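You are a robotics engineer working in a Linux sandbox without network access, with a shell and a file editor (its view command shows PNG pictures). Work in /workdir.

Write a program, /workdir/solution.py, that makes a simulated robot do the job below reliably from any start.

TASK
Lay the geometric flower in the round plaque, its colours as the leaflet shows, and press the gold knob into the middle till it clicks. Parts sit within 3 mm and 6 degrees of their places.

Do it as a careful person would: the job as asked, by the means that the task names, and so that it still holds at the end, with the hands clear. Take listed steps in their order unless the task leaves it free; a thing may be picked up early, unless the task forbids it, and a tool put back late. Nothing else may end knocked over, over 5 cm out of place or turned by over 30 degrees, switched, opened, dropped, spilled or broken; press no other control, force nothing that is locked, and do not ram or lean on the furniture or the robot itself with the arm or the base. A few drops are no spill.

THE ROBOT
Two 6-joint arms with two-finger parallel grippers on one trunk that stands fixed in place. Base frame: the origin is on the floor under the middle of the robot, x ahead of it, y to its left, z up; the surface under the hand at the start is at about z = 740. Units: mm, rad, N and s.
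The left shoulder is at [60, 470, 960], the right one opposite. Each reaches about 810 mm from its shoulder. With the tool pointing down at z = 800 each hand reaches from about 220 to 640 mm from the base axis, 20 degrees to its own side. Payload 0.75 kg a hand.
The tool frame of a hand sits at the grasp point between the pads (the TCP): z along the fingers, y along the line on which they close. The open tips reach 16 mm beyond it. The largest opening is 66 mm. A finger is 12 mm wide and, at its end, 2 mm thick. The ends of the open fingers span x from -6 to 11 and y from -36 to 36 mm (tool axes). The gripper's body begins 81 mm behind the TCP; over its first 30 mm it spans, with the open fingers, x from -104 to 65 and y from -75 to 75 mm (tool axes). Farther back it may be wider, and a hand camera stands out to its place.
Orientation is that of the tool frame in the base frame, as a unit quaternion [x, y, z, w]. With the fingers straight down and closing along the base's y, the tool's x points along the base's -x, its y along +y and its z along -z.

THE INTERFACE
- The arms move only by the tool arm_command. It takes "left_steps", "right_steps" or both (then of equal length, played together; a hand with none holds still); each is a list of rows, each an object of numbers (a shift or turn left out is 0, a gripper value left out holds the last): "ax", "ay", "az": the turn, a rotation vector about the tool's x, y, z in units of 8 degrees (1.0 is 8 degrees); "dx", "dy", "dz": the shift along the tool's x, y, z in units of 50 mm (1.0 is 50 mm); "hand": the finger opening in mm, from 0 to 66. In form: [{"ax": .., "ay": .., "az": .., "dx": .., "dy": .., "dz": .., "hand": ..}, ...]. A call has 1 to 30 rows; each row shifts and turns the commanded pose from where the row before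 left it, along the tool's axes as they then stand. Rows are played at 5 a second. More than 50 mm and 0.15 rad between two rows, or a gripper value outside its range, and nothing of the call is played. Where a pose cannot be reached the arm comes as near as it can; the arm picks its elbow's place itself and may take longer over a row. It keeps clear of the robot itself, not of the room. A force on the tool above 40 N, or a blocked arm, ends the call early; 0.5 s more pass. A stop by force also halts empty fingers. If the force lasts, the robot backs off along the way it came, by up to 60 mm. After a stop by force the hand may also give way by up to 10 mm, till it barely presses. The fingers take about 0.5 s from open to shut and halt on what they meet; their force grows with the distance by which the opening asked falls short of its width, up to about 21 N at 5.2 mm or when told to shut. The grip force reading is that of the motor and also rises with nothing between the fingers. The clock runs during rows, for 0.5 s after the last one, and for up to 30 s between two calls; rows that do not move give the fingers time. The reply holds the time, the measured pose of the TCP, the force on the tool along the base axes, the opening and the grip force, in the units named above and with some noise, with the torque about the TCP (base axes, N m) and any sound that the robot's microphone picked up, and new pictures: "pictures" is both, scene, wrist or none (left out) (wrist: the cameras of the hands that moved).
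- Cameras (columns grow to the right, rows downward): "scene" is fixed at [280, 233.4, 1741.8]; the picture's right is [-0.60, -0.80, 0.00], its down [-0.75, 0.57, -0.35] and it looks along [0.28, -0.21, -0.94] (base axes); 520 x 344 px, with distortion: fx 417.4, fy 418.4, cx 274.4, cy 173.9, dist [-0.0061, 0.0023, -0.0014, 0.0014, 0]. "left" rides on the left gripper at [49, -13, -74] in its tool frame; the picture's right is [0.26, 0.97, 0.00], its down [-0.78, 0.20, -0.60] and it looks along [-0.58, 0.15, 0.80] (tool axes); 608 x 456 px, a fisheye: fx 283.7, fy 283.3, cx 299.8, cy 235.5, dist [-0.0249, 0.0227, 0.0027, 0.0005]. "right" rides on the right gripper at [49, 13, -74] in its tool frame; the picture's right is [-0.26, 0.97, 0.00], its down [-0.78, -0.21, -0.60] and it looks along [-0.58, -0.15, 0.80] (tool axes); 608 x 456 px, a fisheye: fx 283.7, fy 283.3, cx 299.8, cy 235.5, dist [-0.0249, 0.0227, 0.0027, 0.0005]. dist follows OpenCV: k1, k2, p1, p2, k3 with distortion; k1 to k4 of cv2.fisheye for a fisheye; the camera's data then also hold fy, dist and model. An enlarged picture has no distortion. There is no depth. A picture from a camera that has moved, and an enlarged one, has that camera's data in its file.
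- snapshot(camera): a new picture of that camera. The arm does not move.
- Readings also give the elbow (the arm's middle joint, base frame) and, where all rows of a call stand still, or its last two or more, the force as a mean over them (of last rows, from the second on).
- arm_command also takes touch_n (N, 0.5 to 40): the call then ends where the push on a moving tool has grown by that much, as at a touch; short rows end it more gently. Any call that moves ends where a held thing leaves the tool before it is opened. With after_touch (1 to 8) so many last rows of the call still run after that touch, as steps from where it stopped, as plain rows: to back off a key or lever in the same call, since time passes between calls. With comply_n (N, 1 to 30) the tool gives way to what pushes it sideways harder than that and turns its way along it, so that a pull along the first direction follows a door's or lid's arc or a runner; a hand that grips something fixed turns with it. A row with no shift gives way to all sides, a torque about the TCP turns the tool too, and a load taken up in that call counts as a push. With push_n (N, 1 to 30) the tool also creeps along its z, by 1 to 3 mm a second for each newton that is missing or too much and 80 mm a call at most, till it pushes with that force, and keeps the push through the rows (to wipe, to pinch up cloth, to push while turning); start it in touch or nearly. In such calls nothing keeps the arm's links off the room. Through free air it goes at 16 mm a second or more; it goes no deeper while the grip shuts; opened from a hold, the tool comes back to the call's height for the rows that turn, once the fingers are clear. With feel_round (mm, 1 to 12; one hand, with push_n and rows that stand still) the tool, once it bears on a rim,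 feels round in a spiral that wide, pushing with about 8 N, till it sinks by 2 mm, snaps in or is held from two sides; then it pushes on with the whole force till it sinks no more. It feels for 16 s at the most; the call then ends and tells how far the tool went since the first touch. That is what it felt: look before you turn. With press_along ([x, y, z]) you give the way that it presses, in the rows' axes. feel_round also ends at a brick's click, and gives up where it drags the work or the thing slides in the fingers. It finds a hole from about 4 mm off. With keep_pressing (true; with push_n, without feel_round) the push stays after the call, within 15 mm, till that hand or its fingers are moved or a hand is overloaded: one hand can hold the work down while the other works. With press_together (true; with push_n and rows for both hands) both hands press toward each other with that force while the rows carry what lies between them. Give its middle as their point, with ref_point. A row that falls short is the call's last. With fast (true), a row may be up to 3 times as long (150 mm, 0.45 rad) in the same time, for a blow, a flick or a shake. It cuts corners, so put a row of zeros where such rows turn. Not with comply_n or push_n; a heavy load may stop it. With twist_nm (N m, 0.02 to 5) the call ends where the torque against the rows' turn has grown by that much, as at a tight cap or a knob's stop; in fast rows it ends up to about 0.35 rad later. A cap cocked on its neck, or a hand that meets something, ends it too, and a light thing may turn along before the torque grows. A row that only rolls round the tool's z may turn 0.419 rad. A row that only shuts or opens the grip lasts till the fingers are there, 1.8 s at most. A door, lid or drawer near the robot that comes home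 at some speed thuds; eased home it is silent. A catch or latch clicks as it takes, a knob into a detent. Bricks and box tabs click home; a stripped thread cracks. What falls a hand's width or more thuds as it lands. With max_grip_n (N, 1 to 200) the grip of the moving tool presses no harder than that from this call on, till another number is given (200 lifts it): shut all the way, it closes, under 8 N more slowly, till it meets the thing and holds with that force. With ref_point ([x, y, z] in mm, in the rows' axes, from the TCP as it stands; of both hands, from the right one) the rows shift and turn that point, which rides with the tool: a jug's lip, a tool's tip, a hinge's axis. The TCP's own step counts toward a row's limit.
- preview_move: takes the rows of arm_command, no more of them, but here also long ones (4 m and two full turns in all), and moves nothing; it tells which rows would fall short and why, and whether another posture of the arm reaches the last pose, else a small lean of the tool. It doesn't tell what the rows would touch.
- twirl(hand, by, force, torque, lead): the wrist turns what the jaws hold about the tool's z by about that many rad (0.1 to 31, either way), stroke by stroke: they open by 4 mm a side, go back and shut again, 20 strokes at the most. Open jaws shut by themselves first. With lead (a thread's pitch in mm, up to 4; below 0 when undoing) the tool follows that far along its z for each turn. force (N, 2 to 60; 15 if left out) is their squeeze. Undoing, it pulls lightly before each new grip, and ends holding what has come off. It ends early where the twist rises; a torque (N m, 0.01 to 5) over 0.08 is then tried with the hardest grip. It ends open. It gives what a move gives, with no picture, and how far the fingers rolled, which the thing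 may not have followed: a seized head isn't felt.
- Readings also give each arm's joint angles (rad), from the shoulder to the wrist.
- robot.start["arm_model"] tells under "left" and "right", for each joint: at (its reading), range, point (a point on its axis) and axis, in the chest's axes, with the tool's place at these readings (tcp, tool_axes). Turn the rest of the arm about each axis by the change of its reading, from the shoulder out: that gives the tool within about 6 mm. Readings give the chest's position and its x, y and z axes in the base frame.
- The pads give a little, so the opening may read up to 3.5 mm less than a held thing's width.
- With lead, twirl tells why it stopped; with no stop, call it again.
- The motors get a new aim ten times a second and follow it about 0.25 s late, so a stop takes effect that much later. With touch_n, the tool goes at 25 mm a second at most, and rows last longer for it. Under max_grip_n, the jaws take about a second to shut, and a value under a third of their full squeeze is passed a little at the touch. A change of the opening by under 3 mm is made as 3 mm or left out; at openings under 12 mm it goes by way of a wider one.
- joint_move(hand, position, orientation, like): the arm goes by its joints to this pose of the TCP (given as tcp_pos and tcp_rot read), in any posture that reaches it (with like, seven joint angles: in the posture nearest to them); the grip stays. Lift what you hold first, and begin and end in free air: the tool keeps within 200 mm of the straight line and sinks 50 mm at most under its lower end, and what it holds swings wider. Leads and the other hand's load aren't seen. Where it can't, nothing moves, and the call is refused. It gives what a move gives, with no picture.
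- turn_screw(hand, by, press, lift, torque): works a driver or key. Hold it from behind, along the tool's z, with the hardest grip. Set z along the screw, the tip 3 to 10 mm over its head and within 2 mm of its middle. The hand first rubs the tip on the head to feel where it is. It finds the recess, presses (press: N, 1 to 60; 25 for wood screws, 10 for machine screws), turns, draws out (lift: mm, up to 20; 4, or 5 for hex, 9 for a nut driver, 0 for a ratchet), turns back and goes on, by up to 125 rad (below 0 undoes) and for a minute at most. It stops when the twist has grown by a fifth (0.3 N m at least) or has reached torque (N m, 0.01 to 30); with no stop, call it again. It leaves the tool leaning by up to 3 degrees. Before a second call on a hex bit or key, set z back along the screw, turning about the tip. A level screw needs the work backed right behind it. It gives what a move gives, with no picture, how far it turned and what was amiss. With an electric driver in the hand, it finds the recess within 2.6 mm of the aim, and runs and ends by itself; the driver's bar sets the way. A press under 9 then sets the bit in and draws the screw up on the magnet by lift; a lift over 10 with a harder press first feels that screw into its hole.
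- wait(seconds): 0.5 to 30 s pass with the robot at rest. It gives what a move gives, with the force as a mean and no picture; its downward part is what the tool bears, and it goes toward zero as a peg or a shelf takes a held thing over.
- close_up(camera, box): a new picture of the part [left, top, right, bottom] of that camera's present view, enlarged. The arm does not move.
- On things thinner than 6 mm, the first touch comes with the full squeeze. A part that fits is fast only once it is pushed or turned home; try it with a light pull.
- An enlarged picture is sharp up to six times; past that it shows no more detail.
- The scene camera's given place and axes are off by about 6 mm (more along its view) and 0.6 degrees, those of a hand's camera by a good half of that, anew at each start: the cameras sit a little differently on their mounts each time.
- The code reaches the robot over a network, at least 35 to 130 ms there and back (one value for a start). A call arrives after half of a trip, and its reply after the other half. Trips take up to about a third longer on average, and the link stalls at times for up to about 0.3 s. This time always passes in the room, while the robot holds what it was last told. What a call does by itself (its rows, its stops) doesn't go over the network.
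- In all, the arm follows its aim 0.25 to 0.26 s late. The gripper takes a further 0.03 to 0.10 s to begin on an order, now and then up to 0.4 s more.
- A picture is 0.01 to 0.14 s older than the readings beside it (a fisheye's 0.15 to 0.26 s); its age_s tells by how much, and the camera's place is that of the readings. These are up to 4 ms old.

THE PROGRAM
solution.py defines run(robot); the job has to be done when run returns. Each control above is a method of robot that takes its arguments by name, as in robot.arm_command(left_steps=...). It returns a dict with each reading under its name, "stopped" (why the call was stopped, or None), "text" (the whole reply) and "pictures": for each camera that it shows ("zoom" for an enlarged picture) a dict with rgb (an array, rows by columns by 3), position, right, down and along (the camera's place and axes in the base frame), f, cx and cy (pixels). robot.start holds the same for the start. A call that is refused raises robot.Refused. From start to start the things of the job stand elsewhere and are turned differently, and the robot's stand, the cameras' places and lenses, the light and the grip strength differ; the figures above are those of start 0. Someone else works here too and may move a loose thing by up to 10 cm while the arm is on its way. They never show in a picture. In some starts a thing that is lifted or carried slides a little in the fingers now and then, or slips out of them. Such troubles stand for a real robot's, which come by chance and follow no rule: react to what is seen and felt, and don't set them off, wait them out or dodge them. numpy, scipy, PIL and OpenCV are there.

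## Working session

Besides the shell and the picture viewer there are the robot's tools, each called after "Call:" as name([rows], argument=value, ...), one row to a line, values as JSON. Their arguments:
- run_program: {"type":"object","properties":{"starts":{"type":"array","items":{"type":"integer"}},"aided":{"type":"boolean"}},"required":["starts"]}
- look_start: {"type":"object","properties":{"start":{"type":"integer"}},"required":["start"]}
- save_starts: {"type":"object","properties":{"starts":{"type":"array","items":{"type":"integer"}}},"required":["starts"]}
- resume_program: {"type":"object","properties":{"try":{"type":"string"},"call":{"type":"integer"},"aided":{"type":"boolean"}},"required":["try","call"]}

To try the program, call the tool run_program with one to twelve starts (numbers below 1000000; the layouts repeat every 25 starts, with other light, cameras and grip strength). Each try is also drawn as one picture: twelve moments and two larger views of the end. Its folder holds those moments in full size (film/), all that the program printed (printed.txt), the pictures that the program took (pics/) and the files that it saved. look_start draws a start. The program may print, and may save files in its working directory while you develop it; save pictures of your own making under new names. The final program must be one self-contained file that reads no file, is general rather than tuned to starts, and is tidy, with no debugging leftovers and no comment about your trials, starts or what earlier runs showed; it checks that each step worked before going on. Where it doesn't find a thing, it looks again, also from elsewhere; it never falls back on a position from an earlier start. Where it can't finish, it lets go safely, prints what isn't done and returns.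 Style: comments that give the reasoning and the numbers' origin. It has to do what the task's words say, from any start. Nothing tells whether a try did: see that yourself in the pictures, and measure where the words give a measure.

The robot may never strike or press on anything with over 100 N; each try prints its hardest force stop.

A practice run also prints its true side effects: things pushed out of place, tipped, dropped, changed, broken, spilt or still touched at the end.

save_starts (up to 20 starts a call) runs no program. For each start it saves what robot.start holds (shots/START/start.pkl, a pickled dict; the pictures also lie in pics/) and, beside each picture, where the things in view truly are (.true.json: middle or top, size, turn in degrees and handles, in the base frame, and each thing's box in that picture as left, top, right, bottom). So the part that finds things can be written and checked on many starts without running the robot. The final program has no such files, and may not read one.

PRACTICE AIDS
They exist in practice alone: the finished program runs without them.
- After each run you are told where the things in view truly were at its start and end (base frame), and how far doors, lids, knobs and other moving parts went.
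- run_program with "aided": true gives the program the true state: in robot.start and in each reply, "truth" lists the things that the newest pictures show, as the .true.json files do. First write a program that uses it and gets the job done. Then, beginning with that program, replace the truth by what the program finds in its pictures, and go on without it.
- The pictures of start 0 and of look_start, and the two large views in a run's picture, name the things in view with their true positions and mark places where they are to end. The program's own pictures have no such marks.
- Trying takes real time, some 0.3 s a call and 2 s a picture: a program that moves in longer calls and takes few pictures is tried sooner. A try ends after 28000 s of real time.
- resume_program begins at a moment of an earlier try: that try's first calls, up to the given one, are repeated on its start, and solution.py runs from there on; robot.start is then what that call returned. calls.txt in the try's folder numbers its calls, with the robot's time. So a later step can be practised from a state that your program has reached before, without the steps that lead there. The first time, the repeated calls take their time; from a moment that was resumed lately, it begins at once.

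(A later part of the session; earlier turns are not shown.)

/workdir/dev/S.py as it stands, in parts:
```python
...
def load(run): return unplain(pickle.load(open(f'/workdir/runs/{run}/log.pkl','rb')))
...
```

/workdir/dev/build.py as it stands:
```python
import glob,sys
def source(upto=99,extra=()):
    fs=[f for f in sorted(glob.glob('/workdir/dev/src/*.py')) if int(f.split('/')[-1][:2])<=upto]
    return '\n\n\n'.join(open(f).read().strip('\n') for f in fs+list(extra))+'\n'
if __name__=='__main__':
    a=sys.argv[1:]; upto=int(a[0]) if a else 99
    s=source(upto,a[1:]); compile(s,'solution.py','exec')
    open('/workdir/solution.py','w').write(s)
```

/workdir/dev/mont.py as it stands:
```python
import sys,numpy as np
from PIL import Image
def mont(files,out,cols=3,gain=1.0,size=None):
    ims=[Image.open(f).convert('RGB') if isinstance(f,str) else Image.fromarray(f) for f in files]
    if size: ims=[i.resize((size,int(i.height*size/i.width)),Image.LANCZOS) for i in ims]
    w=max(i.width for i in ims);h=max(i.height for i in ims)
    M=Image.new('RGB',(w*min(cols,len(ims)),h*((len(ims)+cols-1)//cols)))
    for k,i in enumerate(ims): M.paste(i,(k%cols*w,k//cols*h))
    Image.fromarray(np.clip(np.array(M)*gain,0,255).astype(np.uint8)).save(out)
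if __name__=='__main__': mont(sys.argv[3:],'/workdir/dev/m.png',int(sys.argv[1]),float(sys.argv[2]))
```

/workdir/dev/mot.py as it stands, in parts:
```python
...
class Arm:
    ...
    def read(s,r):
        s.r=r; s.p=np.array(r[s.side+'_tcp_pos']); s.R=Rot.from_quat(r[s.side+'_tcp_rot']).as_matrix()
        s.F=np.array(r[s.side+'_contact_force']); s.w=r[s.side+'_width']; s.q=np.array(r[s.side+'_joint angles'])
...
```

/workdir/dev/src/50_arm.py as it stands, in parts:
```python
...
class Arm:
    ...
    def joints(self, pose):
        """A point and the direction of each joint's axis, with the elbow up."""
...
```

```bash
cd /workdir/runs; grep -E "dq|pressed|feel|DRAW|fingers|slide|TROUBLE|scene plaque|KEYS|TEXT|leaflet" 019_start4/notes.txt | cut -c1-230 | head -70
```

```text
1 KEYS ['stopped', 'text', 'time_s', 'chest position', 'chest axes', 'pictures']
6 scene plaque 778 [479.3, -59.2, 776.2] [-0.2, 0.1, 2.3]
11 leaflet 0.86 25.0 [-116.5, -184.0] [2.0, -1.45, 1.98, -1.34, 2.04, -1.48]
11 leaflet 0.86 25.0 [-116.5, -184.0] [1.91, 1.07, 1.9, 1.1, 1.93, 1.09]
24 left dq [1.07, -0.3, 0.37, -1.07, -1.92, 1.05] shift [-17.3, -12.4, -3.8] cam [-0.19, -0.15, 0.0] [0.2, -3.3, 0.3] res [0.7, 0.8, 1.5, 1.1, 1.1, 0.8]
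26 feel 2.7 [-1.2, 0.2, 1.4]
27 feel 4.0 [0.3, 1.9, 1.9]
28 feel 1.7 [-1.4, 0.0, 8.5]
29 feel 0.0 [-3.7, 3.3, 11.8]
29 pressed [1.6, -0.3, -1.3] [0.4, -3.2, 10.2] [-3.7, 3.3, 11.8]
31 left dq [1.05, -0.31, 0.36, -1.07, -1.89, 1.03] shift [-17.2, -12.3, -2.8] cam [-0.19, -0.15, 0.0] [0.2, -3.3, 1.4] res [0.7, 1.0, 1.4, 1.1, 1.1, 0.8]
45 right dq [1.61, -0.2, 0.82, -3.7, 1.63, 1.19] shift [6.6, -4.8, -3.5] cam [-0.19, 0.38, 0.0] [-4.8, 1.2, -0.3] res [0.8, 0.6, 1.2, 0.9, 0.9, 0.3]
47 feel 3.5 [0.5, 1.0, 1.7]
48 feel 5.4 [-1.0, -0.2, 1.3]
49 feel 3.6 [0.2, 0.7, 2.0]
50 feel 2.8 [0.9, 0.8, 7.0]
51 feel 0.2 [-3.1, -2.1, 12.0]
51 pressed [0.1, 1.6, -3.4] [1.5, 3.0, 10.7] [-3.1, -2.1, 12.0]
53 right dq [1.59, -0.22, 0.75, -3.7, 1.72, 1.17] shift [6.3, -4.5, -0.9] cam [-0.2, 0.39, 0.0] [-4.8, 1.1, 2.8] res [1.1, 0.9, 1.2, 0.9, 0.9, 0.3]
57 scene plaque 779 [481.9, -58.5, 762.1] [0.0, 0.1, 2.3]
61 DRAW [481.9, -58.5, 762.0] 2.3 goal [362.0, -15.0, 762.0] 2.3
69 fingers [-0.9, 1.2, -6.8] [0.3, -4.2, 9.0] 5.4
73 fingers [-0.9, -1.3, -5.6] [1.4, 3.2, 8.5] 0.1
73 slide 0.0 [[477.8, 45.3, 754.8], [392.7, -114.8, 755.8]] [([0.3, -4.2, 9.0], [-5.7, 5.2, 7.3]), ([1.4, 3.2, 8.5], [-1.2, -2.3, 11.6])]
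74 slide 8.1 [[466.0, 51.3, 756.2], [389.2, -115.0, 756.0]] [([9.0, -5.1, 10.9], [2.3, -2.0, 3.4]), ([18.5, -4.7, 8.7], [7.6, 2.8, 7.8])]
75 slide 21.6 [[451.2, 55.4, 757.1], [377.8, -112.7, 756.7]] [([12.7, -7.0, 11.8], [14.0, -12.2, 6.5]), ([29.7, -10.7, 9.4], [11.5, 1.8, 6.9])]
76 slide 39.5 [[433.7, 61.8, 757.3], [362.1, -105.8, 757.9]] [([12.4, -7.9, 12.8], [10.7, -11.0, 6.9]), ([37.0, -13.7, 10.5], [14.4, 0.7, 9.1])]
77 slide 56.6 [[418.5, 67.9, 757.6], [346.1, -97.7, 759.6]] [([14.0, -8.2, 14.0], [10.8, -9.7, 8.8]), ([44.6, -15.2, 12.7], [14.6, -1.1, 10.9])]
78 slide 75.2 [[402.4, 74.4, 757.3], [328.5, -88.0, 759.5]] [([15.9, -7.2, 15.1], [9.7, -8.4, 10.4]), ([50.7, -13.7, 15.0], [16.5, -0.4, 12.0])]
79 slide 93.0 [[385.8, 80.1, 757.6], [311.6, -81.7, 760.0]] [([18.3, -5.5, 16.4], [9.0, -6.7, 11.0]), ([57.4, -13.6, 17.6], [16.9, -3.1, 14.3])]
85 scene plaque 779 [407.3, -26.8, 762.6] [-0.0, 0.0, 6.1]
89 DRAW [407.3, -26.7, 762.0] 6.1 goal [362.0, -15.0, 762.0] 2.3
97 fingers [-0.6, 0.1, -6.7] [0.9, -5.1, 7.7] 0.1
101 fingers [-1.7, -2.1, -5.5] [2.4, 1.3, 8.5] 0.7
101 slide 0.0 [[396.2, 76.6, 754.6], [320.6, -89.5, 756.4]] [([0.9, -5.1, 7.7], [0.0, -0.3, 7.6]), ([2.4, 1.3, 8.5], [-2.0, -3.5, 11.4])]
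102 slide 3.8 [[390.6, 81.2, 754.5], [320.0, -89.0, 756.4]] [([12.8, -6.1, 7.5], [11.6, -10.6, 3.2]), ([21.2, -5.2, 8.5], [7.4, -0.7, 9.9])]
103 slide 16.9 [[377.4, 85.5, 756.0], [309.9, -86.1, 756.8]] [([15.8, -5.4, 9.0], [11.9, -9.5, 4.3]), ([32.3, -8.3, 9.0], [11.6, -0.2, 9.6])]
103 TROUBLE a place is beyond the right arm's reach
111 scene plaque 775 [400.5, -21.5, 762.4] [0.0, 0.1, 8.6]
115 DRAW [400.5, -21.5, 762.0] 8.6 goal [362.0, -15.0, 762.0] 2.3
123 fingers [-1.2, 1.0, -6.8] [-0.2, -4.5, 7.8] 0.6
127 fingers [-0.4, -1.7, -5.8] [2.6, 2.8, 8.3] 0.2
127 slide 0.0 [[383.8, 82.3, 754.5], [318.0, -87.2, 756.3]] [([-0.2, -4.5, 7.8], [-2.6, 2.7, 9.3]), ([2.6, 2.8, 8.3], [0.6, -1.1, 11.6])]
128 slide 2.7 [[379.6, 85.9, 754.6], [317.5, -86.7, 756.7]] [([10.7, -5.4, 7.7], [10.0, -8.5, 5.4]), ([20.9, -3.1, 8.7], [6.6, 1.0, 9.3])]
129 slide 15.2 [[369.5, 88.8, 755.6], [306.7, -84.7, 756.8]] [([14.4, -5.4, 8.7], [10.7, -10.7, 3.2]), ([29.9, -6.3, 8.7], [11.1, 1.4, 9.1])]
129 TROUBLE a place is beyond the right arm's reach
137 scene plaque 775 [394.8, -17.7, 762.6] [-0.2, 0.0, 10.4]
141 DRAW [394.9, -17.7, 762.0] 10.4 goal [362.0, -15.0, 762.0] 2.3
149 fingers [-1.1, 1.1, -7.0] [-0.0, -4.2, 7.4] 0.5
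153 fingers [-0.7, -0.7, -5.4] [2.7, 3.0, 8.0] 0.1
153 slide 0.0 [[375.0, 85.9, 754.6], [314.1, -84.5, 756.5]] [([-0.0, -4.2, 7.4], [-0.8, 1.6, 8.2]), ([2.7, 3.0, 8.0], [0.2, -2.0, 10.4])]
154 slide 2.2 [[370.8, 89.2, 754.5], [313.8, -84.2, 756.6]] [([8.9, -4.5, 7.2], [6.0, -5.5, 6.7]), ([20.8, -2.5, 8.2], [8.8, 2.6, 9.3])]
155 slide 11.4 [[365.9, 90.9, 755.2], [304.7, -83.4, 756.8]] [([15.1, -4.6, 7.9], [12.0, -8.6, 2.8]), ([30.5, -6.3, 8.3], [10.7, 1.1, 8.4])]
155 TROUBLE a place is beyond the right arm's reach
163 scene plaque 775 [392.0, -15.8, 762.6] [0.0, 0.1, 11.4]
167 DRAW [392.0, -15.8, 762.0] 11.4 goal [362.0, -15.0, 762.0] 2.3
175 fingers [-1.1, 0.6, -7.1] [0.4, -4.9, 7.3] 0.3
179 fingers [-0.3, -1.2, -5.6] [4.0, 2.6, 8.7] 0.3
179 slide 0.0 [[370.8, 87.0, 754.6], [312.8, -84.5, 756.5]] [([0.4, -4.9, 7.3], [-0.4, 0.1, 8.0]), ([4.0, 2.6, 8.7], [-0.6, -1.8, 10.8])]
180 slide 1.8 [[367.4, 89.9, 754.4], [312.2, -84.3, 756.4]] [([8.8, -5.0, 7.0], [6.1, -5.5, 7.0]), ([21.4, -2.7, 8.6], [6.9, 2.2, 9.6])]
181 slide 10.3 [[364.1, 91.6, 754.6], [303.6, -83.2, 756.7]] [([15.5, -4.9, 7.1], [11.2, -9.8, 3.0]), ([31.0, -5.8, 8.9], [12.2, 1.8, 9.3])]
181 TROUBLE a place is beyond the right arm's reach
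189 scene plaque 776 [390.8, -15.1, 762.8] [-0.1, 0.1, 11.7]
193 DRAW [390.9, -15.0, 762.0] 11.7 goal [362.0, -15.0, 762.0] 2.3
201 fingers [-1.4, 0.5, -7.0] [0.8, -4.4, 7.0] 0.0
205 fingers [0.3, -1.2, -5.7] [3.8, 3.2, 8.4] 0.3
205 slide 0.0 [[368.5, 87.5, 754.5], [312.6, -84.3, 756.4]] [([0.8, -4.4, 7.0], [0.6, -0.3, 5.1]), ([3.8, 3.2, 8.4], [0.0, -1.2, 9.4])]
206 slide 1.5 [[364.9, 90.6, 754.5], [312.6, -83.8, 756.6]] [([8.7, -4.3, 6.9], [6.2, -5.7, 6.3]), ([21.6, -1.7, 8.6], [8.9, 2.9, 9.8])]
207 slide 10.7 [[361.4, 91.9, 754.8], [303.1, -83.2, 756.6]] [([14.5, -4.1, 7.2], [11.5, -9.4, 2.8]), ([30.3, -4.9, 8.6], [11.2, 1.9, 9.5])]
207 TROUBLE a place is beyond the right arm's reach
```

```bash
cd /workdir/runs; grep -E "dq|pressed|DRAW|fingers|slide|TROUBLE|scene plaque|TEXT|PLAN|PUT|BACK" 019_start10/notes.txt | uniq -f1 | cut -c1-200 | grep -v DRAW | head -90
```

```text
6 scene plaque 781 [562.4, 48.5, 773.9] [-0.3, -0.5, 27.7]
24 left dq [0.47, -0.01, 0.17, 0.12, -1.3, -0.02] shift [1.5, -1.1, -1.8] cam [-0.38, -0.22, -0.0] [-3.9, 1.2, -1.5] res [0.2, 1.2, 1.5, 0.7, 0.8, 0.8]
29 pressed [0.6, -0.6, -1.7] [1.3, -2.1, 9.2] [-5.3, 4.8, 9.1]
31 left dq [0.45, -0.02, 0.15, 0.13, -1.26, -0.04] shift [1.6, -0.9, -0.5] cam [-0.38, -0.22, -0.0] [-3.9, 1.2, 0.1] res [0.6, 1.3, 1.5, 0.7, 0.8, 0.8]
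45 right dq [0.81, -0.27, 0.7, -2.2, -1.18, 0.29] shift [8.9, 5.4, -2.6] cam [-0.29, -0.22, -0.0] [-0.2, 4.1, 0.2] res [0.6, 0.2, 1.0, 0.8, 0.6, 0.4]
49 pressed [-0.3, 1.7, 2.3] [2.6, 2.4, 10.4] [-0.6, -1.6, 7.6]
51 right dq [0.84, -0.25, 0.75, -2.2, -1.25, 0.32] shift [9.2, 5.3, -4.3] cam [-0.29, -0.22, -0.0] [-0.3, 4.1, -1.9] res [0.8, 0.5, 1.1, 0.8, 0.6, 0.4]
55 scene plaque 777 [565.9, 48.5, 762.1] [0.0, 0.0, 27.8]
67 fingers [-1.8, 0.1, -6.1] [-0.1, -2.7, 7.4] 0.4
71 fingers [-2.9, -2.5, -9.5] [-1.2, 2.4, 7.0] 8.8
71 slide 0.0 [[515.9, 140.1, 755.7], [508.1, -41.5, 752.0]] [([-0.1, -2.7, 7.4], [-4.8, 4.6, 9.0]), ([-1.2, 2.4, 7.0], [-7.2, -6.6, 6.0])]
72 slide 7.0 [[508.9, 142.1, 755.8], [501.1, -44.6, 754.1]] [([14.4, 2.7, 7.4], [13.2, -7.7, 4.8]), ([12.6, 2.0, 9.3], [9.2, 6.5, 2.9])]
73 slide 27.5 [[488.5, 138.0, 756.3], [481.3, -49.1, 754.7]] [([15.6, 2.3, 7.9], [11.7, -5.3, 6.8]), ([14.5, 1.2, 10.5], [8.7, 6.5, 3.1])]
74 slide 45.9 [[468.1, 133.9, 758.6], [465.7, -52.9, 755.0]] [([17.0, 0.5, 10.1], [11.2, -6.9, 6.7]), ([20.9, -0.5, 12.1], [14.2, 10.8, 4.5])]
75 slide 65.8 [[448.7, 129.9, 758.8], [445.6, -54.9, 754.9]] [([18.3, -2.6, 11.7], [13.3, -8.0, 5.8]), ([24.6, -1.8, 13.6], [13.9, 10.5, 5.5])]
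76 slide 85.0 [[430.5, 129.0, 758.9], [425.4, -55.5, 755.2]] [([21.1, -2.9, 13.4], [12.5, -8.6, 6.8]), ([27.8, -2.0, 15.2], [14.5, 10.0, 6.2])]
77 slide 102.8 [[413.2, 127.8, 758.9], [407.1, -56.7, 755.3]] [([25.0, -1.6, 15.0], [12.9, -8.1, 9.0]), ([32.2, -1.1, 16.9], [14.6, 8.8, 7.5])]
78 slide 121.7 [[395.6, 125.4, 758.9], [387.1, -58.5, 755.2]] [([28.7, -0.3, 16.8], [12.3, -4.9, 10.2]), ([34.5, 0.6, 18.6], [14.0, 9.1, 8.5])]
79 slide 140.4 [[377.7, 122.6, 759.2], [367.9, -61.3, 755.3]] [([32.7, 1.2, 18.8], [14.2, -4.7, 11.9]), ([36.9, 1.8, 20.3], [15.3, 10.5, 10.4])]
80 slide 158.0 [[360.5, 119.2, 759.5], [350.6, -64.2, 755.5]] [([37.7, 1.8, 21.1], [13.6, -3.5, 15.0]), ([40.8, 2.7, 22.3], [14.7, 9.9, 11.7])]
81 slide 173.5 [[345.3, 116.6, 759.4], [335.1, -66.5, 755.6]] [([44.8, 2.5, 23.3], [17.3, -3.0, 17.6]), ([46.7, 3.3, 24.3], [18.5, 9.8, 14.9])]
82 slide 188.5 [[330.8, 114.0, 759.8], [319.9, -68.3, 755.6]] [([52.8, 2.9, 25.9], [19.5, -2.0, 22.2]), ([52.7, 4.2, 26.4], [19.9, 8.5, 16.0])]
88 scene plaque 775 [387.0, 21.7, 762.6] [-0.0, -0.2, 24.7]
100 fingers [-1.6, 2.2, -6.1] [3.3, -1.9, 8.7] 0.5
104 fingers [-0.3, -2.3, -9.3] [3.8, 1.3, 4.4] 0.4
104 slide 0.0 [[340.9, 117.4, 756.1], [325.9, -64.6, 752.9]] [([3.3, -1.9, 8.7], [-2.5, 4.7, 9.7]), ([3.8, 1.3, 4.4], [-0.6, 0.6, 2.2])]
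105 slide 5.4 [[336.8, 118.0, 756.1], [320.6, -68.1, 752.4]] [([19.5, 2.6, 8.7], [6.8, 0.0, 8.7]), ([15.9, 1.7, 3.8], [8.2, 6.6, 3.1])]
106 slide 21.8 [[321.4, 114.1, 756.9], [308.1, -72.3, 753.9]] [([25.0, 2.2, 9.4], [11.2, -2.7, 7.8]), ([20.3, 1.0, 5.3], [9.3, 7.9, 3.9])]
107 slide 38.9 [[303.6, 111.3, 756.8], [296.8, -75.7, 754.7]] [([23.3, 0.7, 9.4], [10.4, -2.6, 7.8]), ([21.0, -0.9, 6.1], [10.1, 5.1, 4.6])]
113 scene plaque 780 [360.4, 17.9, 762.6] [-0.2, -0.2, 27.1]
120 PLAN yellow petal pocket 4 direct True lengthwise False [0.0, 0.0] cost 0.0 opening 41.0
146 PLAN yellow petal pocket 0 direct True lengthwise False [0.0, 0.0] cost 0.0 opening 41.0
170 PLAN yellow petal pocket 2 direct True lengthwise False [0.0, 0.35] cost 0.4 opening 41.0
196 PLAN teal petal pocket 5 direct True lengthwise False [0.0, -0.07] cost 0.0 opening 41.0
222 PLAN teal petal pocket 3 direct True lengthwise False [0.0, 0.0] cost 0.0 opening 41.0
248 PLAN teal petal pocket 1 direct True lengthwise False [0.0, 0.0] cost 0.0 opening 41.0
276 PLAN blue petal pocket 6 direct True lengthwise False [0.0, -0.35] cost 0.4 opening 51.9
305 PLAN blue petal pocket 8 direct True lengthwise False [3.14, 0.14] cost 0.1 opening 51.9
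333 PLAN blue petal pocket 10 direct False lengthwise True [3.14, 0.49] cost 6.9 opening 66.0
342 PUT DOWN [405.0, -245.0, 740.0]
348 TEXT ["right hand out of reach, approached as far as the arm can: row 2 (row 2: the arm can't take that pose from this posture; short by 8.0 mm and 0.0 rad)"] ['stopped', 'text', 'time_s', 'chest 
348 TROUBLE a hand fell short of its way
351 TEXT ["right hand out of reach, approached as far as the arm can: row 1 (row 1: the arm can't take that pose from this posture; short by 5.0 mm and 0.0 rad)"] ['stopped', 'text', 'time_s', 'chest 
351 TROUBLE a hand fell short of its way
354 TEXT ["right hand out of reach, approached as far as the arm can: row 1 (row 1: the arm can't take that pose from this posture; short by 13.0 mm and 0.0 rad)"] ['stopped', 'text', 'time_s', 'chest
354 TROUBLE a hand fell short of its way
360 scene plaque 649 [360.4, 17.9, 763.2] [0.1, -0.2, 27.2]
385 PLAN blue petal pocket 10 direct True lengthwise False [0.0, 0.0] cost 0.0 opening 51.9
410 PLAN green petal pocket 7 direct True lengthwise False [3.14, -0.28] cost 0.2 opening 51.9
437 PLAN green petal pocket 11 direct True lengthwise False [0.0, -0.28] cost 0.2 opening 51.9
463 PLAN green petal pocket 9 direct True lengthwise False [3.14, 0.0] cost 0.0 opening 51.9
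491 scene plaque 602 [360.4, 17.9, 763.4] [-0.1, -0.4, 27.1]
522 scene plaque 604 [360.4, 17.9, 763.3] [-0.1, -0.4, 27.1]
526 BACK [360.6, 17.9, 762.0] 27.1 home [565.9, 48.5, 762.0] 27.8
534 fingers [0.4, -0.6, -11.2] [1.7, -2.7, 4.2] 0.1
536 TROUBLE the plaque is not where it was seen
545 scene plaque 609 [360.4, 17.9, 763.3] [-0.1, -0.4, 27.1]
549 BACK [360.6, 17.9, 762.0] 27.1 home [565.9, 48.5, 762.0] 27.8
557 fingers [-0.4, 0.7, -10.5] [0.3, -3.1, 4.6] 0.1
559 TROUBLE the plaque is not where it was seen
568 scene plaque 610 [360.4, 17.9, 763.4] [-0.1, -0.4, 27.1]
572 BACK [360.6, 17.9, 762.0] 27.1 home [565.9, 48.5, 762.0] 27.8
580 fingers [-0.9, -0.3, -11.4] [0.5, -3.7, 4.4] 0.3
582 TROUBLE the plaque is not where it was seen
591 scene plaque 610 [360.4, 17.9, 763.3] [-0.1, -0.4, 27.1]
595 BACK [360.6, 17.9, 762.0] 27.1 home [565.9, 48.5, 762.0] 27.8
603 fingers [-0.0, -0.4, -11.8] [0.6, -2.8, 4.1] 0.1
605 TROUBLE the plaque is not where it was seen
```

```bash
cd /workdir/runs; grep -E "feel" 019_start10/notes.txt; awk '$1>=330 && $1<=362' 019_start10/notes.txt | grep -v -E "fits|seated" | cut -c1-170; awk '$1>=488 && $1<=524' 019_start10/notes.txt | grep -E "seated" | cut -c1-150; awk '$1>=534 && $1<=537' 019_start10/notes.txt | cut -c1-150
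```

```text
26 feel 5.7 [-1.2, 0.5, 1.3]
27 feel 3.9 [-1.2, 1.3, 1.1]
28 feel 3.3 [-1.7, 0.6, 6.2]
29 feel 0.0 [-5.3, 4.8, 9.1]
47 feel 5.7 [-0.4, -1.6, 1.7]
48 feel 1.9 [-3.1, -3.9, 4.7]
49 feel -0.1 [-0.6, -1.6, 7.6]
331 plaque 0 327 [-0.1, -0.2, 1.6] [0.1, -0.1, 0.0]
331 DRAW [359.0, 19.3, 762.0] 27.1 goal [362.0, 20.0, 762.0] 27.8
333 find blue petal [664.8, -160.3, 743.0] [0.0, 0.0, 110.6] 1.0
333 PLAN blue petal pocket 10 direct False lengthwise True [3.14, 0.49] cost 6.9 opening 66.0
337 find blue petal [664.4, -160.3, 743.1] [-0.0, 0.0, 110.8] 0.91
339 pick err [1.9, 1.2, 3.1]
340 pick err [-0.2, 0.0, -0.3]
341 width 54.5
342 PUT DOWN [405.0, -245.0, 740.0]
348 TEXT ["right hand out of reach, approached as far as the arm can: row 2 (row 2: the arm can't take that pose from this posture; short by 8.0 mm and 0.0 rad)"] ['stopp
348 TROUBLE a hand fell short of its way
351 TEXT ["right hand out of reach, approached as far as the arm can: row 1 (row 1: the arm can't take that pose from this posture; short by 5.0 mm and 0.0 rad)"] ['stopp
351 TROUBLE a hand fell short of its way
354 TEXT ["right hand out of reach, approached as far as the arm can: row 1 (row 1: the arm can't take that pose from this posture; short by 13.0 mm and 0.0 rad)"] ['stop
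354 TROUBLE a hand fell short of its way
360 scene plaque 649 [360.4, 17.9, 763.2] [0.1, -0.2, 27.2]
491 seated yellow petal [0.1, 0.0, -3.5] [0.0, -0.0, 0.3] 0.95 worst 3.5
491 seated teal petal [-0.6, 2.1, 16.5] [0.1, -0.0, 0.0] 0.99 worst 16.6
491 seated yellow petal [1.6, 0.9, 11.0] [-0.0, -0.0, -1.2] 0.9 worst 11.2
491 seated teal petal [1.5, -1.7, 19.2] [-0.0, -0.0, 1.1] 0.99 worst 19.4
491 seated yellow petal [-0.7, -2.6, 20.4] [-0.0, 0.0, 0.1] 0.94 worst 20.6
491 seated teal petal [-2.4, -1.1, 13.2] [-0.1, -0.0, -0.8] 1.0 worst 13.6
491 seated blue petal [-1.3, 1.2, 8.7] [0.0, -0.0, 0.2] 0.94 worst 8.9
491 seated green petal [-0.0, 1.5, 10.2] [0.0, -0.0, 0.0] 1.0 worst 10.3
491 seated blue petal [1.5, -0.2, 30.9] [0.0, -0.0, -0.3] 1.0 worst 31.0
491 seated green petal [-0.3, -2.4, 20.6] [-0.0, -0.0, 0.3] 1.0 worst 20.8
491 seated blue petal [0.2, -0.4, 0.5] [-2.2, -10.9, -0.7] 1.0 worst 6.5
491 seated green petal [-3.0, 0.3, 12.9] [2.1, -8.3, 0.6] 0.97 worst 16.3
498 seated yellow petal [0.9, -0.0, 0.7] [-3.1, -3.1, -1.1] 0.89 worst 2.1
500 seated yellow petal [-0.1, -0.6, 0.8] [-5.4, 3.0, 1.2] 0.98 worst 2.5
502 seated teal petal [0.3, 0.7, 1.3] [6.5, -4.1, 1.2] 0.99 worst 3.5
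504 seated teal petal [0.4, -0.3, -0.1] [-0.1, 0.0, 1.0] 0.86 worst 0.8
506 seated teal petal [-0.5, -0.0, -1.3] [0.0, 0.1, 0.4] 0.97 worst 1.4
510 seated blue petal [-1.1, 0.2, -1.3] [-0.0, 0.0, -0.7] 0.84 worst 1.9
512 seated blue petal [-0.2, 0.0, -0.1] [-6.7, 4.2, 0.0] 0.93 worst 3.0
514 seated blue petal [-0.6, 0.0, -0.2] [0.1, 0.3, 0.0] 0.96 worst 0.6
516 seated green petal [0.1, 0.4, -1.0] [-0.1, -0.2, -0.4] 0.85 worst 1.3
518 seated green petal [-0.7, 0.2, -1.3] [-0.1, 0.1, -0.7] 0.93 worst 1.6
522 seated yellow petal [0.2, 0.0, -3.9] [0.0, -0.0, 0.3] 0.95 worst 4.0
522 seated teal petal [-0.6, 2.0, 16.3] [0.1, -0.0, 0.1] 1.0 worst 16.4
522 seated yellow petal [1.7, 0.9, 11.0] [-0.0, -0.0, -1.2] 0.91 worst 11.2
522 seated teal petal [1.5, -1.7, 19.2] [-0.0, -0.0, 1.0] 0.99 worst 19.4
522 seated yellow petal [-0.7, -2.6, 20.3] [-0.0, 0.0, 0.1] 0.94 worst 20.5
522 seated teal petal [-2.4, -1.1, 13.4] [-0.1, -0.0, -0.8] 1.0 worst 13.7
522 seated blue petal [-1.3, 1.2, 9.1] [0.0, -0.0, 0.2] 0.94 worst 9.3
522 seated blue petal [1.6, -0.2, 31.0] [0.0, -0.0, -0.3] 1.0 worst 31.1
522 seated green petal [-0.3, -2.4, 20.8] [-0.0, -0.0, 0.3] 1.0 worst 21.0
522 seated blue petal [0.2, -0.4, 0.3] [-2.4, -10.9, -0.7] 1.0 worst 6.7
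522 seated green petal [-2.2, 0.4, 10.2] [3.2, -9.3, 0.4] 1.0 worst 13.9
534 fingers [0.4, -0.6, -11.2] [1.7, -2.7, 4.2] 0.1
536 plaque 0 119 [0.2, 0.7, 0.0] [-0.1, 0.1, 0.1]
536 plaque 25 119 [0.2, 0.7, 0.1] [-0.1, 0.1, 0.1]
536 TROUBLE the plaque is not where it was seen
```

```bash
cd /workdir/runs; grep -E "TROUBLE|TEXT|PLAN|PUT|BACK" 019_start4/notes.txt | cut -c1-200 | tail -22; n=$(grep "does not lie" 019_start4/notes.txt | cut -d' ' -f1); awk -v n=$n '$1>=n-22 && $1<=n+1' 019_start4/notes.txt | cut -c1-150
```

```text
275 PLAN yellow petal pocket 2 direct True lengthwise False [3.14, 0.28] cost 0.2 opening 41.0
299 PLAN teal petal pocket 5 direct True lengthwise False [0.0, -0.28] cost 0.2 opening 41.0
323 PLAN teal petal pocket 3 direct True lengthwise False [0.0, 0.0] cost 0.0 opening 41.0
349 PLAN teal petal pocket 1 direct True lengthwise False [0.0, 0.0] cost 0.0 opening 41.0
377 PLAN blue petal pocket 6 direct True lengthwise False [0.0, -0.35] cost 0.4 opening 51.9
404 PLAN blue petal pocket 8 direct True lengthwise False [0.0, 0.0] cost 0.0 opening 51.9
431 TROUBLE a blue petal does not lie in its pocket
462 PLAN blue petal pocket 10 direct True lengthwise False [0.0, -0.28] cost 0.3 opening 51.9
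490 PLAN green petal pocket 7 direct True lengthwise False [0.0, -0.35] cost 0.4 opening 51.9
518 PLAN green petal pocket 11 direct True lengthwise False [0.0, -0.21] cost 0.1 opening 51.9
543 PLAN green petal pocket 9 direct False lengthwise True [3.14, 0.49] cost 6.8 opening 66.0
550 PUT DOWN [405.0, -420.0, 740.0]
551 TEXT ["right hand out of reach, approached as far as the arm can: row 8 (row 8: the arm can't take that pose from this posture; short by 7.0 mm and 0.017 rad)"] ['stopped', 'text', 'time_s', 'ches
551 TROUBLE a hand fell short of its way
584 BACK [389.5, -14.1, 762.0] 12.1 home [481.9, -58.5, 762.0] 2.3
587 TROUBLE a place is beyond the right arm's reach
597 BACK [389.5, -14.2, 762.0] 12.1 home [481.9, -58.5, 762.0] 2.3
600 TROUBLE a place is beyond the right arm's reach
610 BACK [389.5, -14.2, 762.0] 12.1 home [481.9, -58.5, 762.0] 2.3
613 TROUBLE a place is beyond the right arm's reach
623 BACK [389.5, -14.2, 762.0] 12.1 home [481.9, -58.5, 762.0] 2.3
626 TROUBLE a place is beyond the right arm's reach
409 pick err [-1.2, 1.3, -0.6]
410 pick err [0.6, -0.5, -0.4]
411 width 34.7
415    fits ([0.4, 0.0, -0.2], [-0.0, -2.4, 0.1], 0.92) 0.88
415 held [-1.8, 0.2, 23.9] [1.9, 0.2, 0.4] [0.0, -0.1, 0.5] 0.88
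416 plaque 0 211 [-2.7, 0.0, 0.5] [0.1, 0.0, -0.1]
416 hover [-2.3, -2.6, 29.5] [-0.0, -5.1, 0.4]
417 hover [0.7, -2.3, 21.6] [-0.5, -5.7, 0.3]
419    fits ([0.4, 0.0, -0.2], [-0.0, -2.5, 0.1], 0.9) 0.9
419 held [-1.6, 0.3, 23.7] [-0.1, 0.1, 0.2] [0.0, -0.1, -0.0] 0.9
420 plaque 0 171 [-0.2, -0.0, 0.6] [0.1, 0.1, 0.0]
420 hover [2.6, 1.6, 1.1] [0.6, -6.3, 0.0]
421 hover [2.8, -1.5, 5.5] [-0.4, -6.2, -0.4]
422 hover [3.9, -0.6, 4.5] [-0.2, -6.6, 0.1]
423 dip   [4.1, 0.8, -4.0] [0.2, -6.4, -0.1] [-1.7, -1.3, 1.0]
424 ahead [0.1, 1.4, -4.4] [0.4, -5.9, -0.0] [-7.1, -6.3, 2.2]
425 half  [-0.3, 1.0, -5.7] [-0.3, 1.0, -3.9] [0.3, -2.8, 0.1] [0.4, 5.3, 0.7]
426 level [-0.1, 1.2, -5.7] [0.3, 0.2, 0.1] [-0.6, 0.4, -1.3]
431 plaque 0 223 [0.4, 0.0, 1.1] [0.1, 0.1, -0.0]
431    fits ([0.1, -0.1, 0.3], [-3.0, -5.7, 0.3], 0.9) 0.83
431 seated blue petal [-0.8, -0.2, -0.7] [-2.9, -5.7, 0.5] 0.9 worst 4.6
431 TROUBLE a blue petal does not lie in its pocket
```

```bash
cd /workdir/dev; python3 - <<'E'
from S import *
s=pickle.load(open('../shots/10/start.pkl','rb'))
m=s['arm_model']['right']
for k in range(7): print(m['at'][k],m['range'][k],m['point'][k],m['axis'][k])
class L: start=s
a=Arm(L,'right'); print(a.upper,a.fore,a.hand,a.shoulder)
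def bend(a,read):
    j=a.joints(read); f=j[3][1]; across=j[1][1]; z=read.R[:,2]
    return np.degrees([math.atan2(np.cross(f,z)@across,f@z), math.atan2(z@across, np.cross(f,z)@across)])
for run in ('019_start4','019_start10','017_start13'):
    Lg=load(run); out=[]
    for e in Lg:
        if e['tag']=='steer':
            a=Arm(L,e['side']); out.append((e['n'],*bend(a,e['read']),e['stretch'],np.linalg.norm(e['read'].p-e['goal'].p)))
    out=np.array(out); print(run); print(out[np.argsort(out[:,1])[:8]]); print(out[np.argsort(-abs(out[:,2]))[:4]]); print(out[np.argsort(-out[:,1])[:2]])
E
```

```text
0.90234 [-3.05433, 3.05433] [60.0, -470.0, -48.1] [0.0, 0.0, 1.0]
0.26442 [-1.81514, 1.22173] [60.0, -470.0, 0.0] [-0.7848, 0.6198, 0.0]
0.0 [0.0, 0.0] [60.0, -470.0, 0.0] [0.0, 0.0, 0.0]
1.43867 [0.03491, 3.10669] [144.2, -363.3, 274.0] [-0.7848, 0.6198, 0.0]
0.0 [-3.05433, 3.05433] [267.1, -207.8, 247.6] [0.6143, 0.7779, -0.1319]
1.45438 [-1.8326, 2.19911] [328.5, -130.0, 234.4] [-0.7848, 0.6198, 0.0]
0.89762 [-3.05433, 3.05433] [327.5, -131.3, 129.7] [-0.0098, -0.0125, -0.9999]
305.8603112533563 299.9392271777735 199.72375922758914 [  59.9 -470.2  960.1]
019_start4
[[380.    22.94 -22.14 417.94   2.24]
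 [384.    23.11 -12.5  426.64   0.3 ]
 [383.    23.13 -12.9  426.64   1.9 ]
 [382.    25.32 -11.27 426.75   1.85]
 [379.    26.06 -19.83 419.46   3.05]
 [386.    29.23  -9.7  428.36   2.64]
 [228.    31.98  18.94 419.63   1.28]
 [227.    32.16  17.64 419.63   2.04]]
[[508.    47.56  27.82 567.61   0.59]
 [509.    46.71  27.72 564.92   2.17]
 [507.    48.69  27.36 567.68   0.6 ]
 [506.    48.24  27.35 567.68   2.3 ]]
[[300.    88.25  -5.1  554.56   1.57]
 [306.    87.61  -5.04 552.99   3.71]]
019_start10
[[ 346.     -3.31 -134.95  303.      0.73]
 [ 345.     -2.95 -130.61  303.65    3.71]
 [ 349.     -1.3  -116.36  299.68    2.83]
 [ 352.     -0.55 -105.75  295.76    4.5 ]
 [ 344.     -0.37  -95.58  303.34    3.52]
 [ 355.     -0.15  -94.28  292.28    2.92]
 [ 357.      8.64   -4.98  292.73    4.58]
 [ 343.      9.18  -16.64  305.23    6.7 ]]
[[ 346.     -3.31 -134.95  303.      0.73]
 [ 345.     -2.95 -130.61  303.65    3.71]
 [ 349.     -1.3  -116.36  299.68    2.83]
 [ 352.     -0.55 -105.75  295.76    4.5 ]]
[[192.    93.36  -7.77 564.24   4.06]
 [190.    89.26  -7.84 561.35   0.24]]
017_start13
[[ 86.    22.46  13.61 321.72   1.71]
 [ 85.    24.1   12.88 322.05   1.23]
 [353.    25.94  -0.38 391.33   0.33]
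 [352.    26.23  -0.82 391.31   0.5 ]
 [ 83.    26.26  12.24 322.75   1.3 ]
 [351.    31.23  -0.7  403.48   1.23]
 [355.    31.23  -0.85 393.7    0.39]
 [ 88.    31.52   9.31 326.01   1.09]]
[[374.    52.69 -29.01 548.63   0.18]
 [375.    51.7  -28.9  548.49   1.95]
 [376.    51.17 -28.84 546.49   3.05]
 [372.    52.25 -28.73 548.54   1.62]]
[[136.    81.33 -28.31 593.4    1.15]
 [130.    81.28 -23.54 593.48   3.21]]
```

```bash
cd /workdir/runs; for r in 019_start4 019_start10 017_start13; do grep -E "^[0-9]+ plaque" $r/notes.txt | awk '{print $4}' | sort -n | head -12 | tr '\n' ' '; echo; done; grep -h -E "held" 019_*/notes.txt | awk '{print $NF}' | sort -n | head -8 | tr '\n' ' '; echo; grep -h -E "find" 019_*/notes.txt | awk '{print $NF}' | sort -n | head -12 | tr '\n' ' '; echo; grep -h -E "level" 019_*/notes.txt | cut -c1-80; grep -c -E "dip" 019_*/notes.txt
```

```text
135 136 154 154 156 164 165 171 171 171 181 182 
119 119 122 122 127 127 128 128 143 144 145 150 
168 179 184 185 188 192 194 198 198 204 212 214 
0.67 0.75 0.77 0.79 0.79 0.82 0.84 0.85 
0.75 0.75 0.75 0.75 0.76 0.76 0.8 0.83 0.83 0.83 0.84 0.84 
139 level [1.0, 0.2, -6.4] [-0.1, -0.1, -0.1] [-4.6, 6.0, 5.7]
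163 level [-0.1, -0.0, -6.9] [0.2, 0.2, 0.0] [-3.4, 5.2, 6.8]
189 level [-0.3, -1.0, -4.9] [0.1, 0.0, -0.3] [-3.3, 5.7, 8.2]
215 level [-0.2, -0.1, -6.5] [-0.0, 0.3, -0.0] [-2.6, 5.1, 5.2]
241 level [-0.3, 0.1, -6.2] [-0.0, 0.2, 0.2] [-0.5, 3.2, 8.2]
267 level [0.6, 0.1, -6.0] [0.1, 0.3, -0.1] [-2.5, 3.2, 5.7]
298 level [0.4, 0.4, -7.0] [0.1, -0.1, 0.1] [-2.8, -4.1, 6.4]
326 level [-1.5, 0.3, -6.7] [0.2, -0.2, -0.4] [1.5, 6.5, -1.8]
403 level [-0.3, -0.5, -6.6] [-0.1, -0.1, 0.3] [4.2, 3.3, 1.3]
430 level [-0.6, 0.2, -6.5] [0.2, 0.4, -0.2] [-4.9, -8.4, 5.2]
456 level [0.6, -0.1, -5.5] [0.1, -0.1, -0.4] [-1.5, -3.3, 2.9]
482 level [0.2, -0.2, -6.4] [0.0, 0.1, 0.1] [3.1, 5.3, 0.6]
241 level [0.1, 0.6, -5.5] [0.4, -0.1, -0.3] [-4.5, 5.6, 5.8]
268 level [0.3, 0.8, -7.3] [0.3, 0.1, -0.0] [-3.7, 7.4, 5.7]
292 level [-0.7, -0.9, -5.8] [0.1, -0.1, 0.3] [2.2, -3.8, 0.5]
316 level [0.6, 0.6, -6.9] [-0.1, 0.2, 0.1] [-3.0, 5.6, 5.6]
342 level [-0.4, 0.5, -6.9] [0.2, 0.1, 0.2] [-3.4, 6.4, 5.6]
368 level [-0.3, 0.9, -6.7] [0.4, 0.0, 0.1] [-3.6, 2.8, 5.3]
397 level [-0.4, 0.6, -4.7] [0.2, -0.2, 0.0] [-5.9, -7.0, 8.7]
426 level [-0.1, 1.2, -5.7] [0.3, 0.2, 0.1] [-0.6, 0.4, -1.3]
483 level [0.1, -0.5, -5.6] [-0.2, -0.0, 0.2] [4.6, 4.2, 0.9]
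511 level [-0.4, 0.2, -4.5] [-0.3, 0.5, -0.0] [-7.0, -7.0, 8.7]
536 level [-0.7, -0.0, -5.0] [-0.0, 0.3, 0.2] [-5.8, -8.2, 8.9]
019_start10/notes.txt:12
019_start4/notes.txt:12
```

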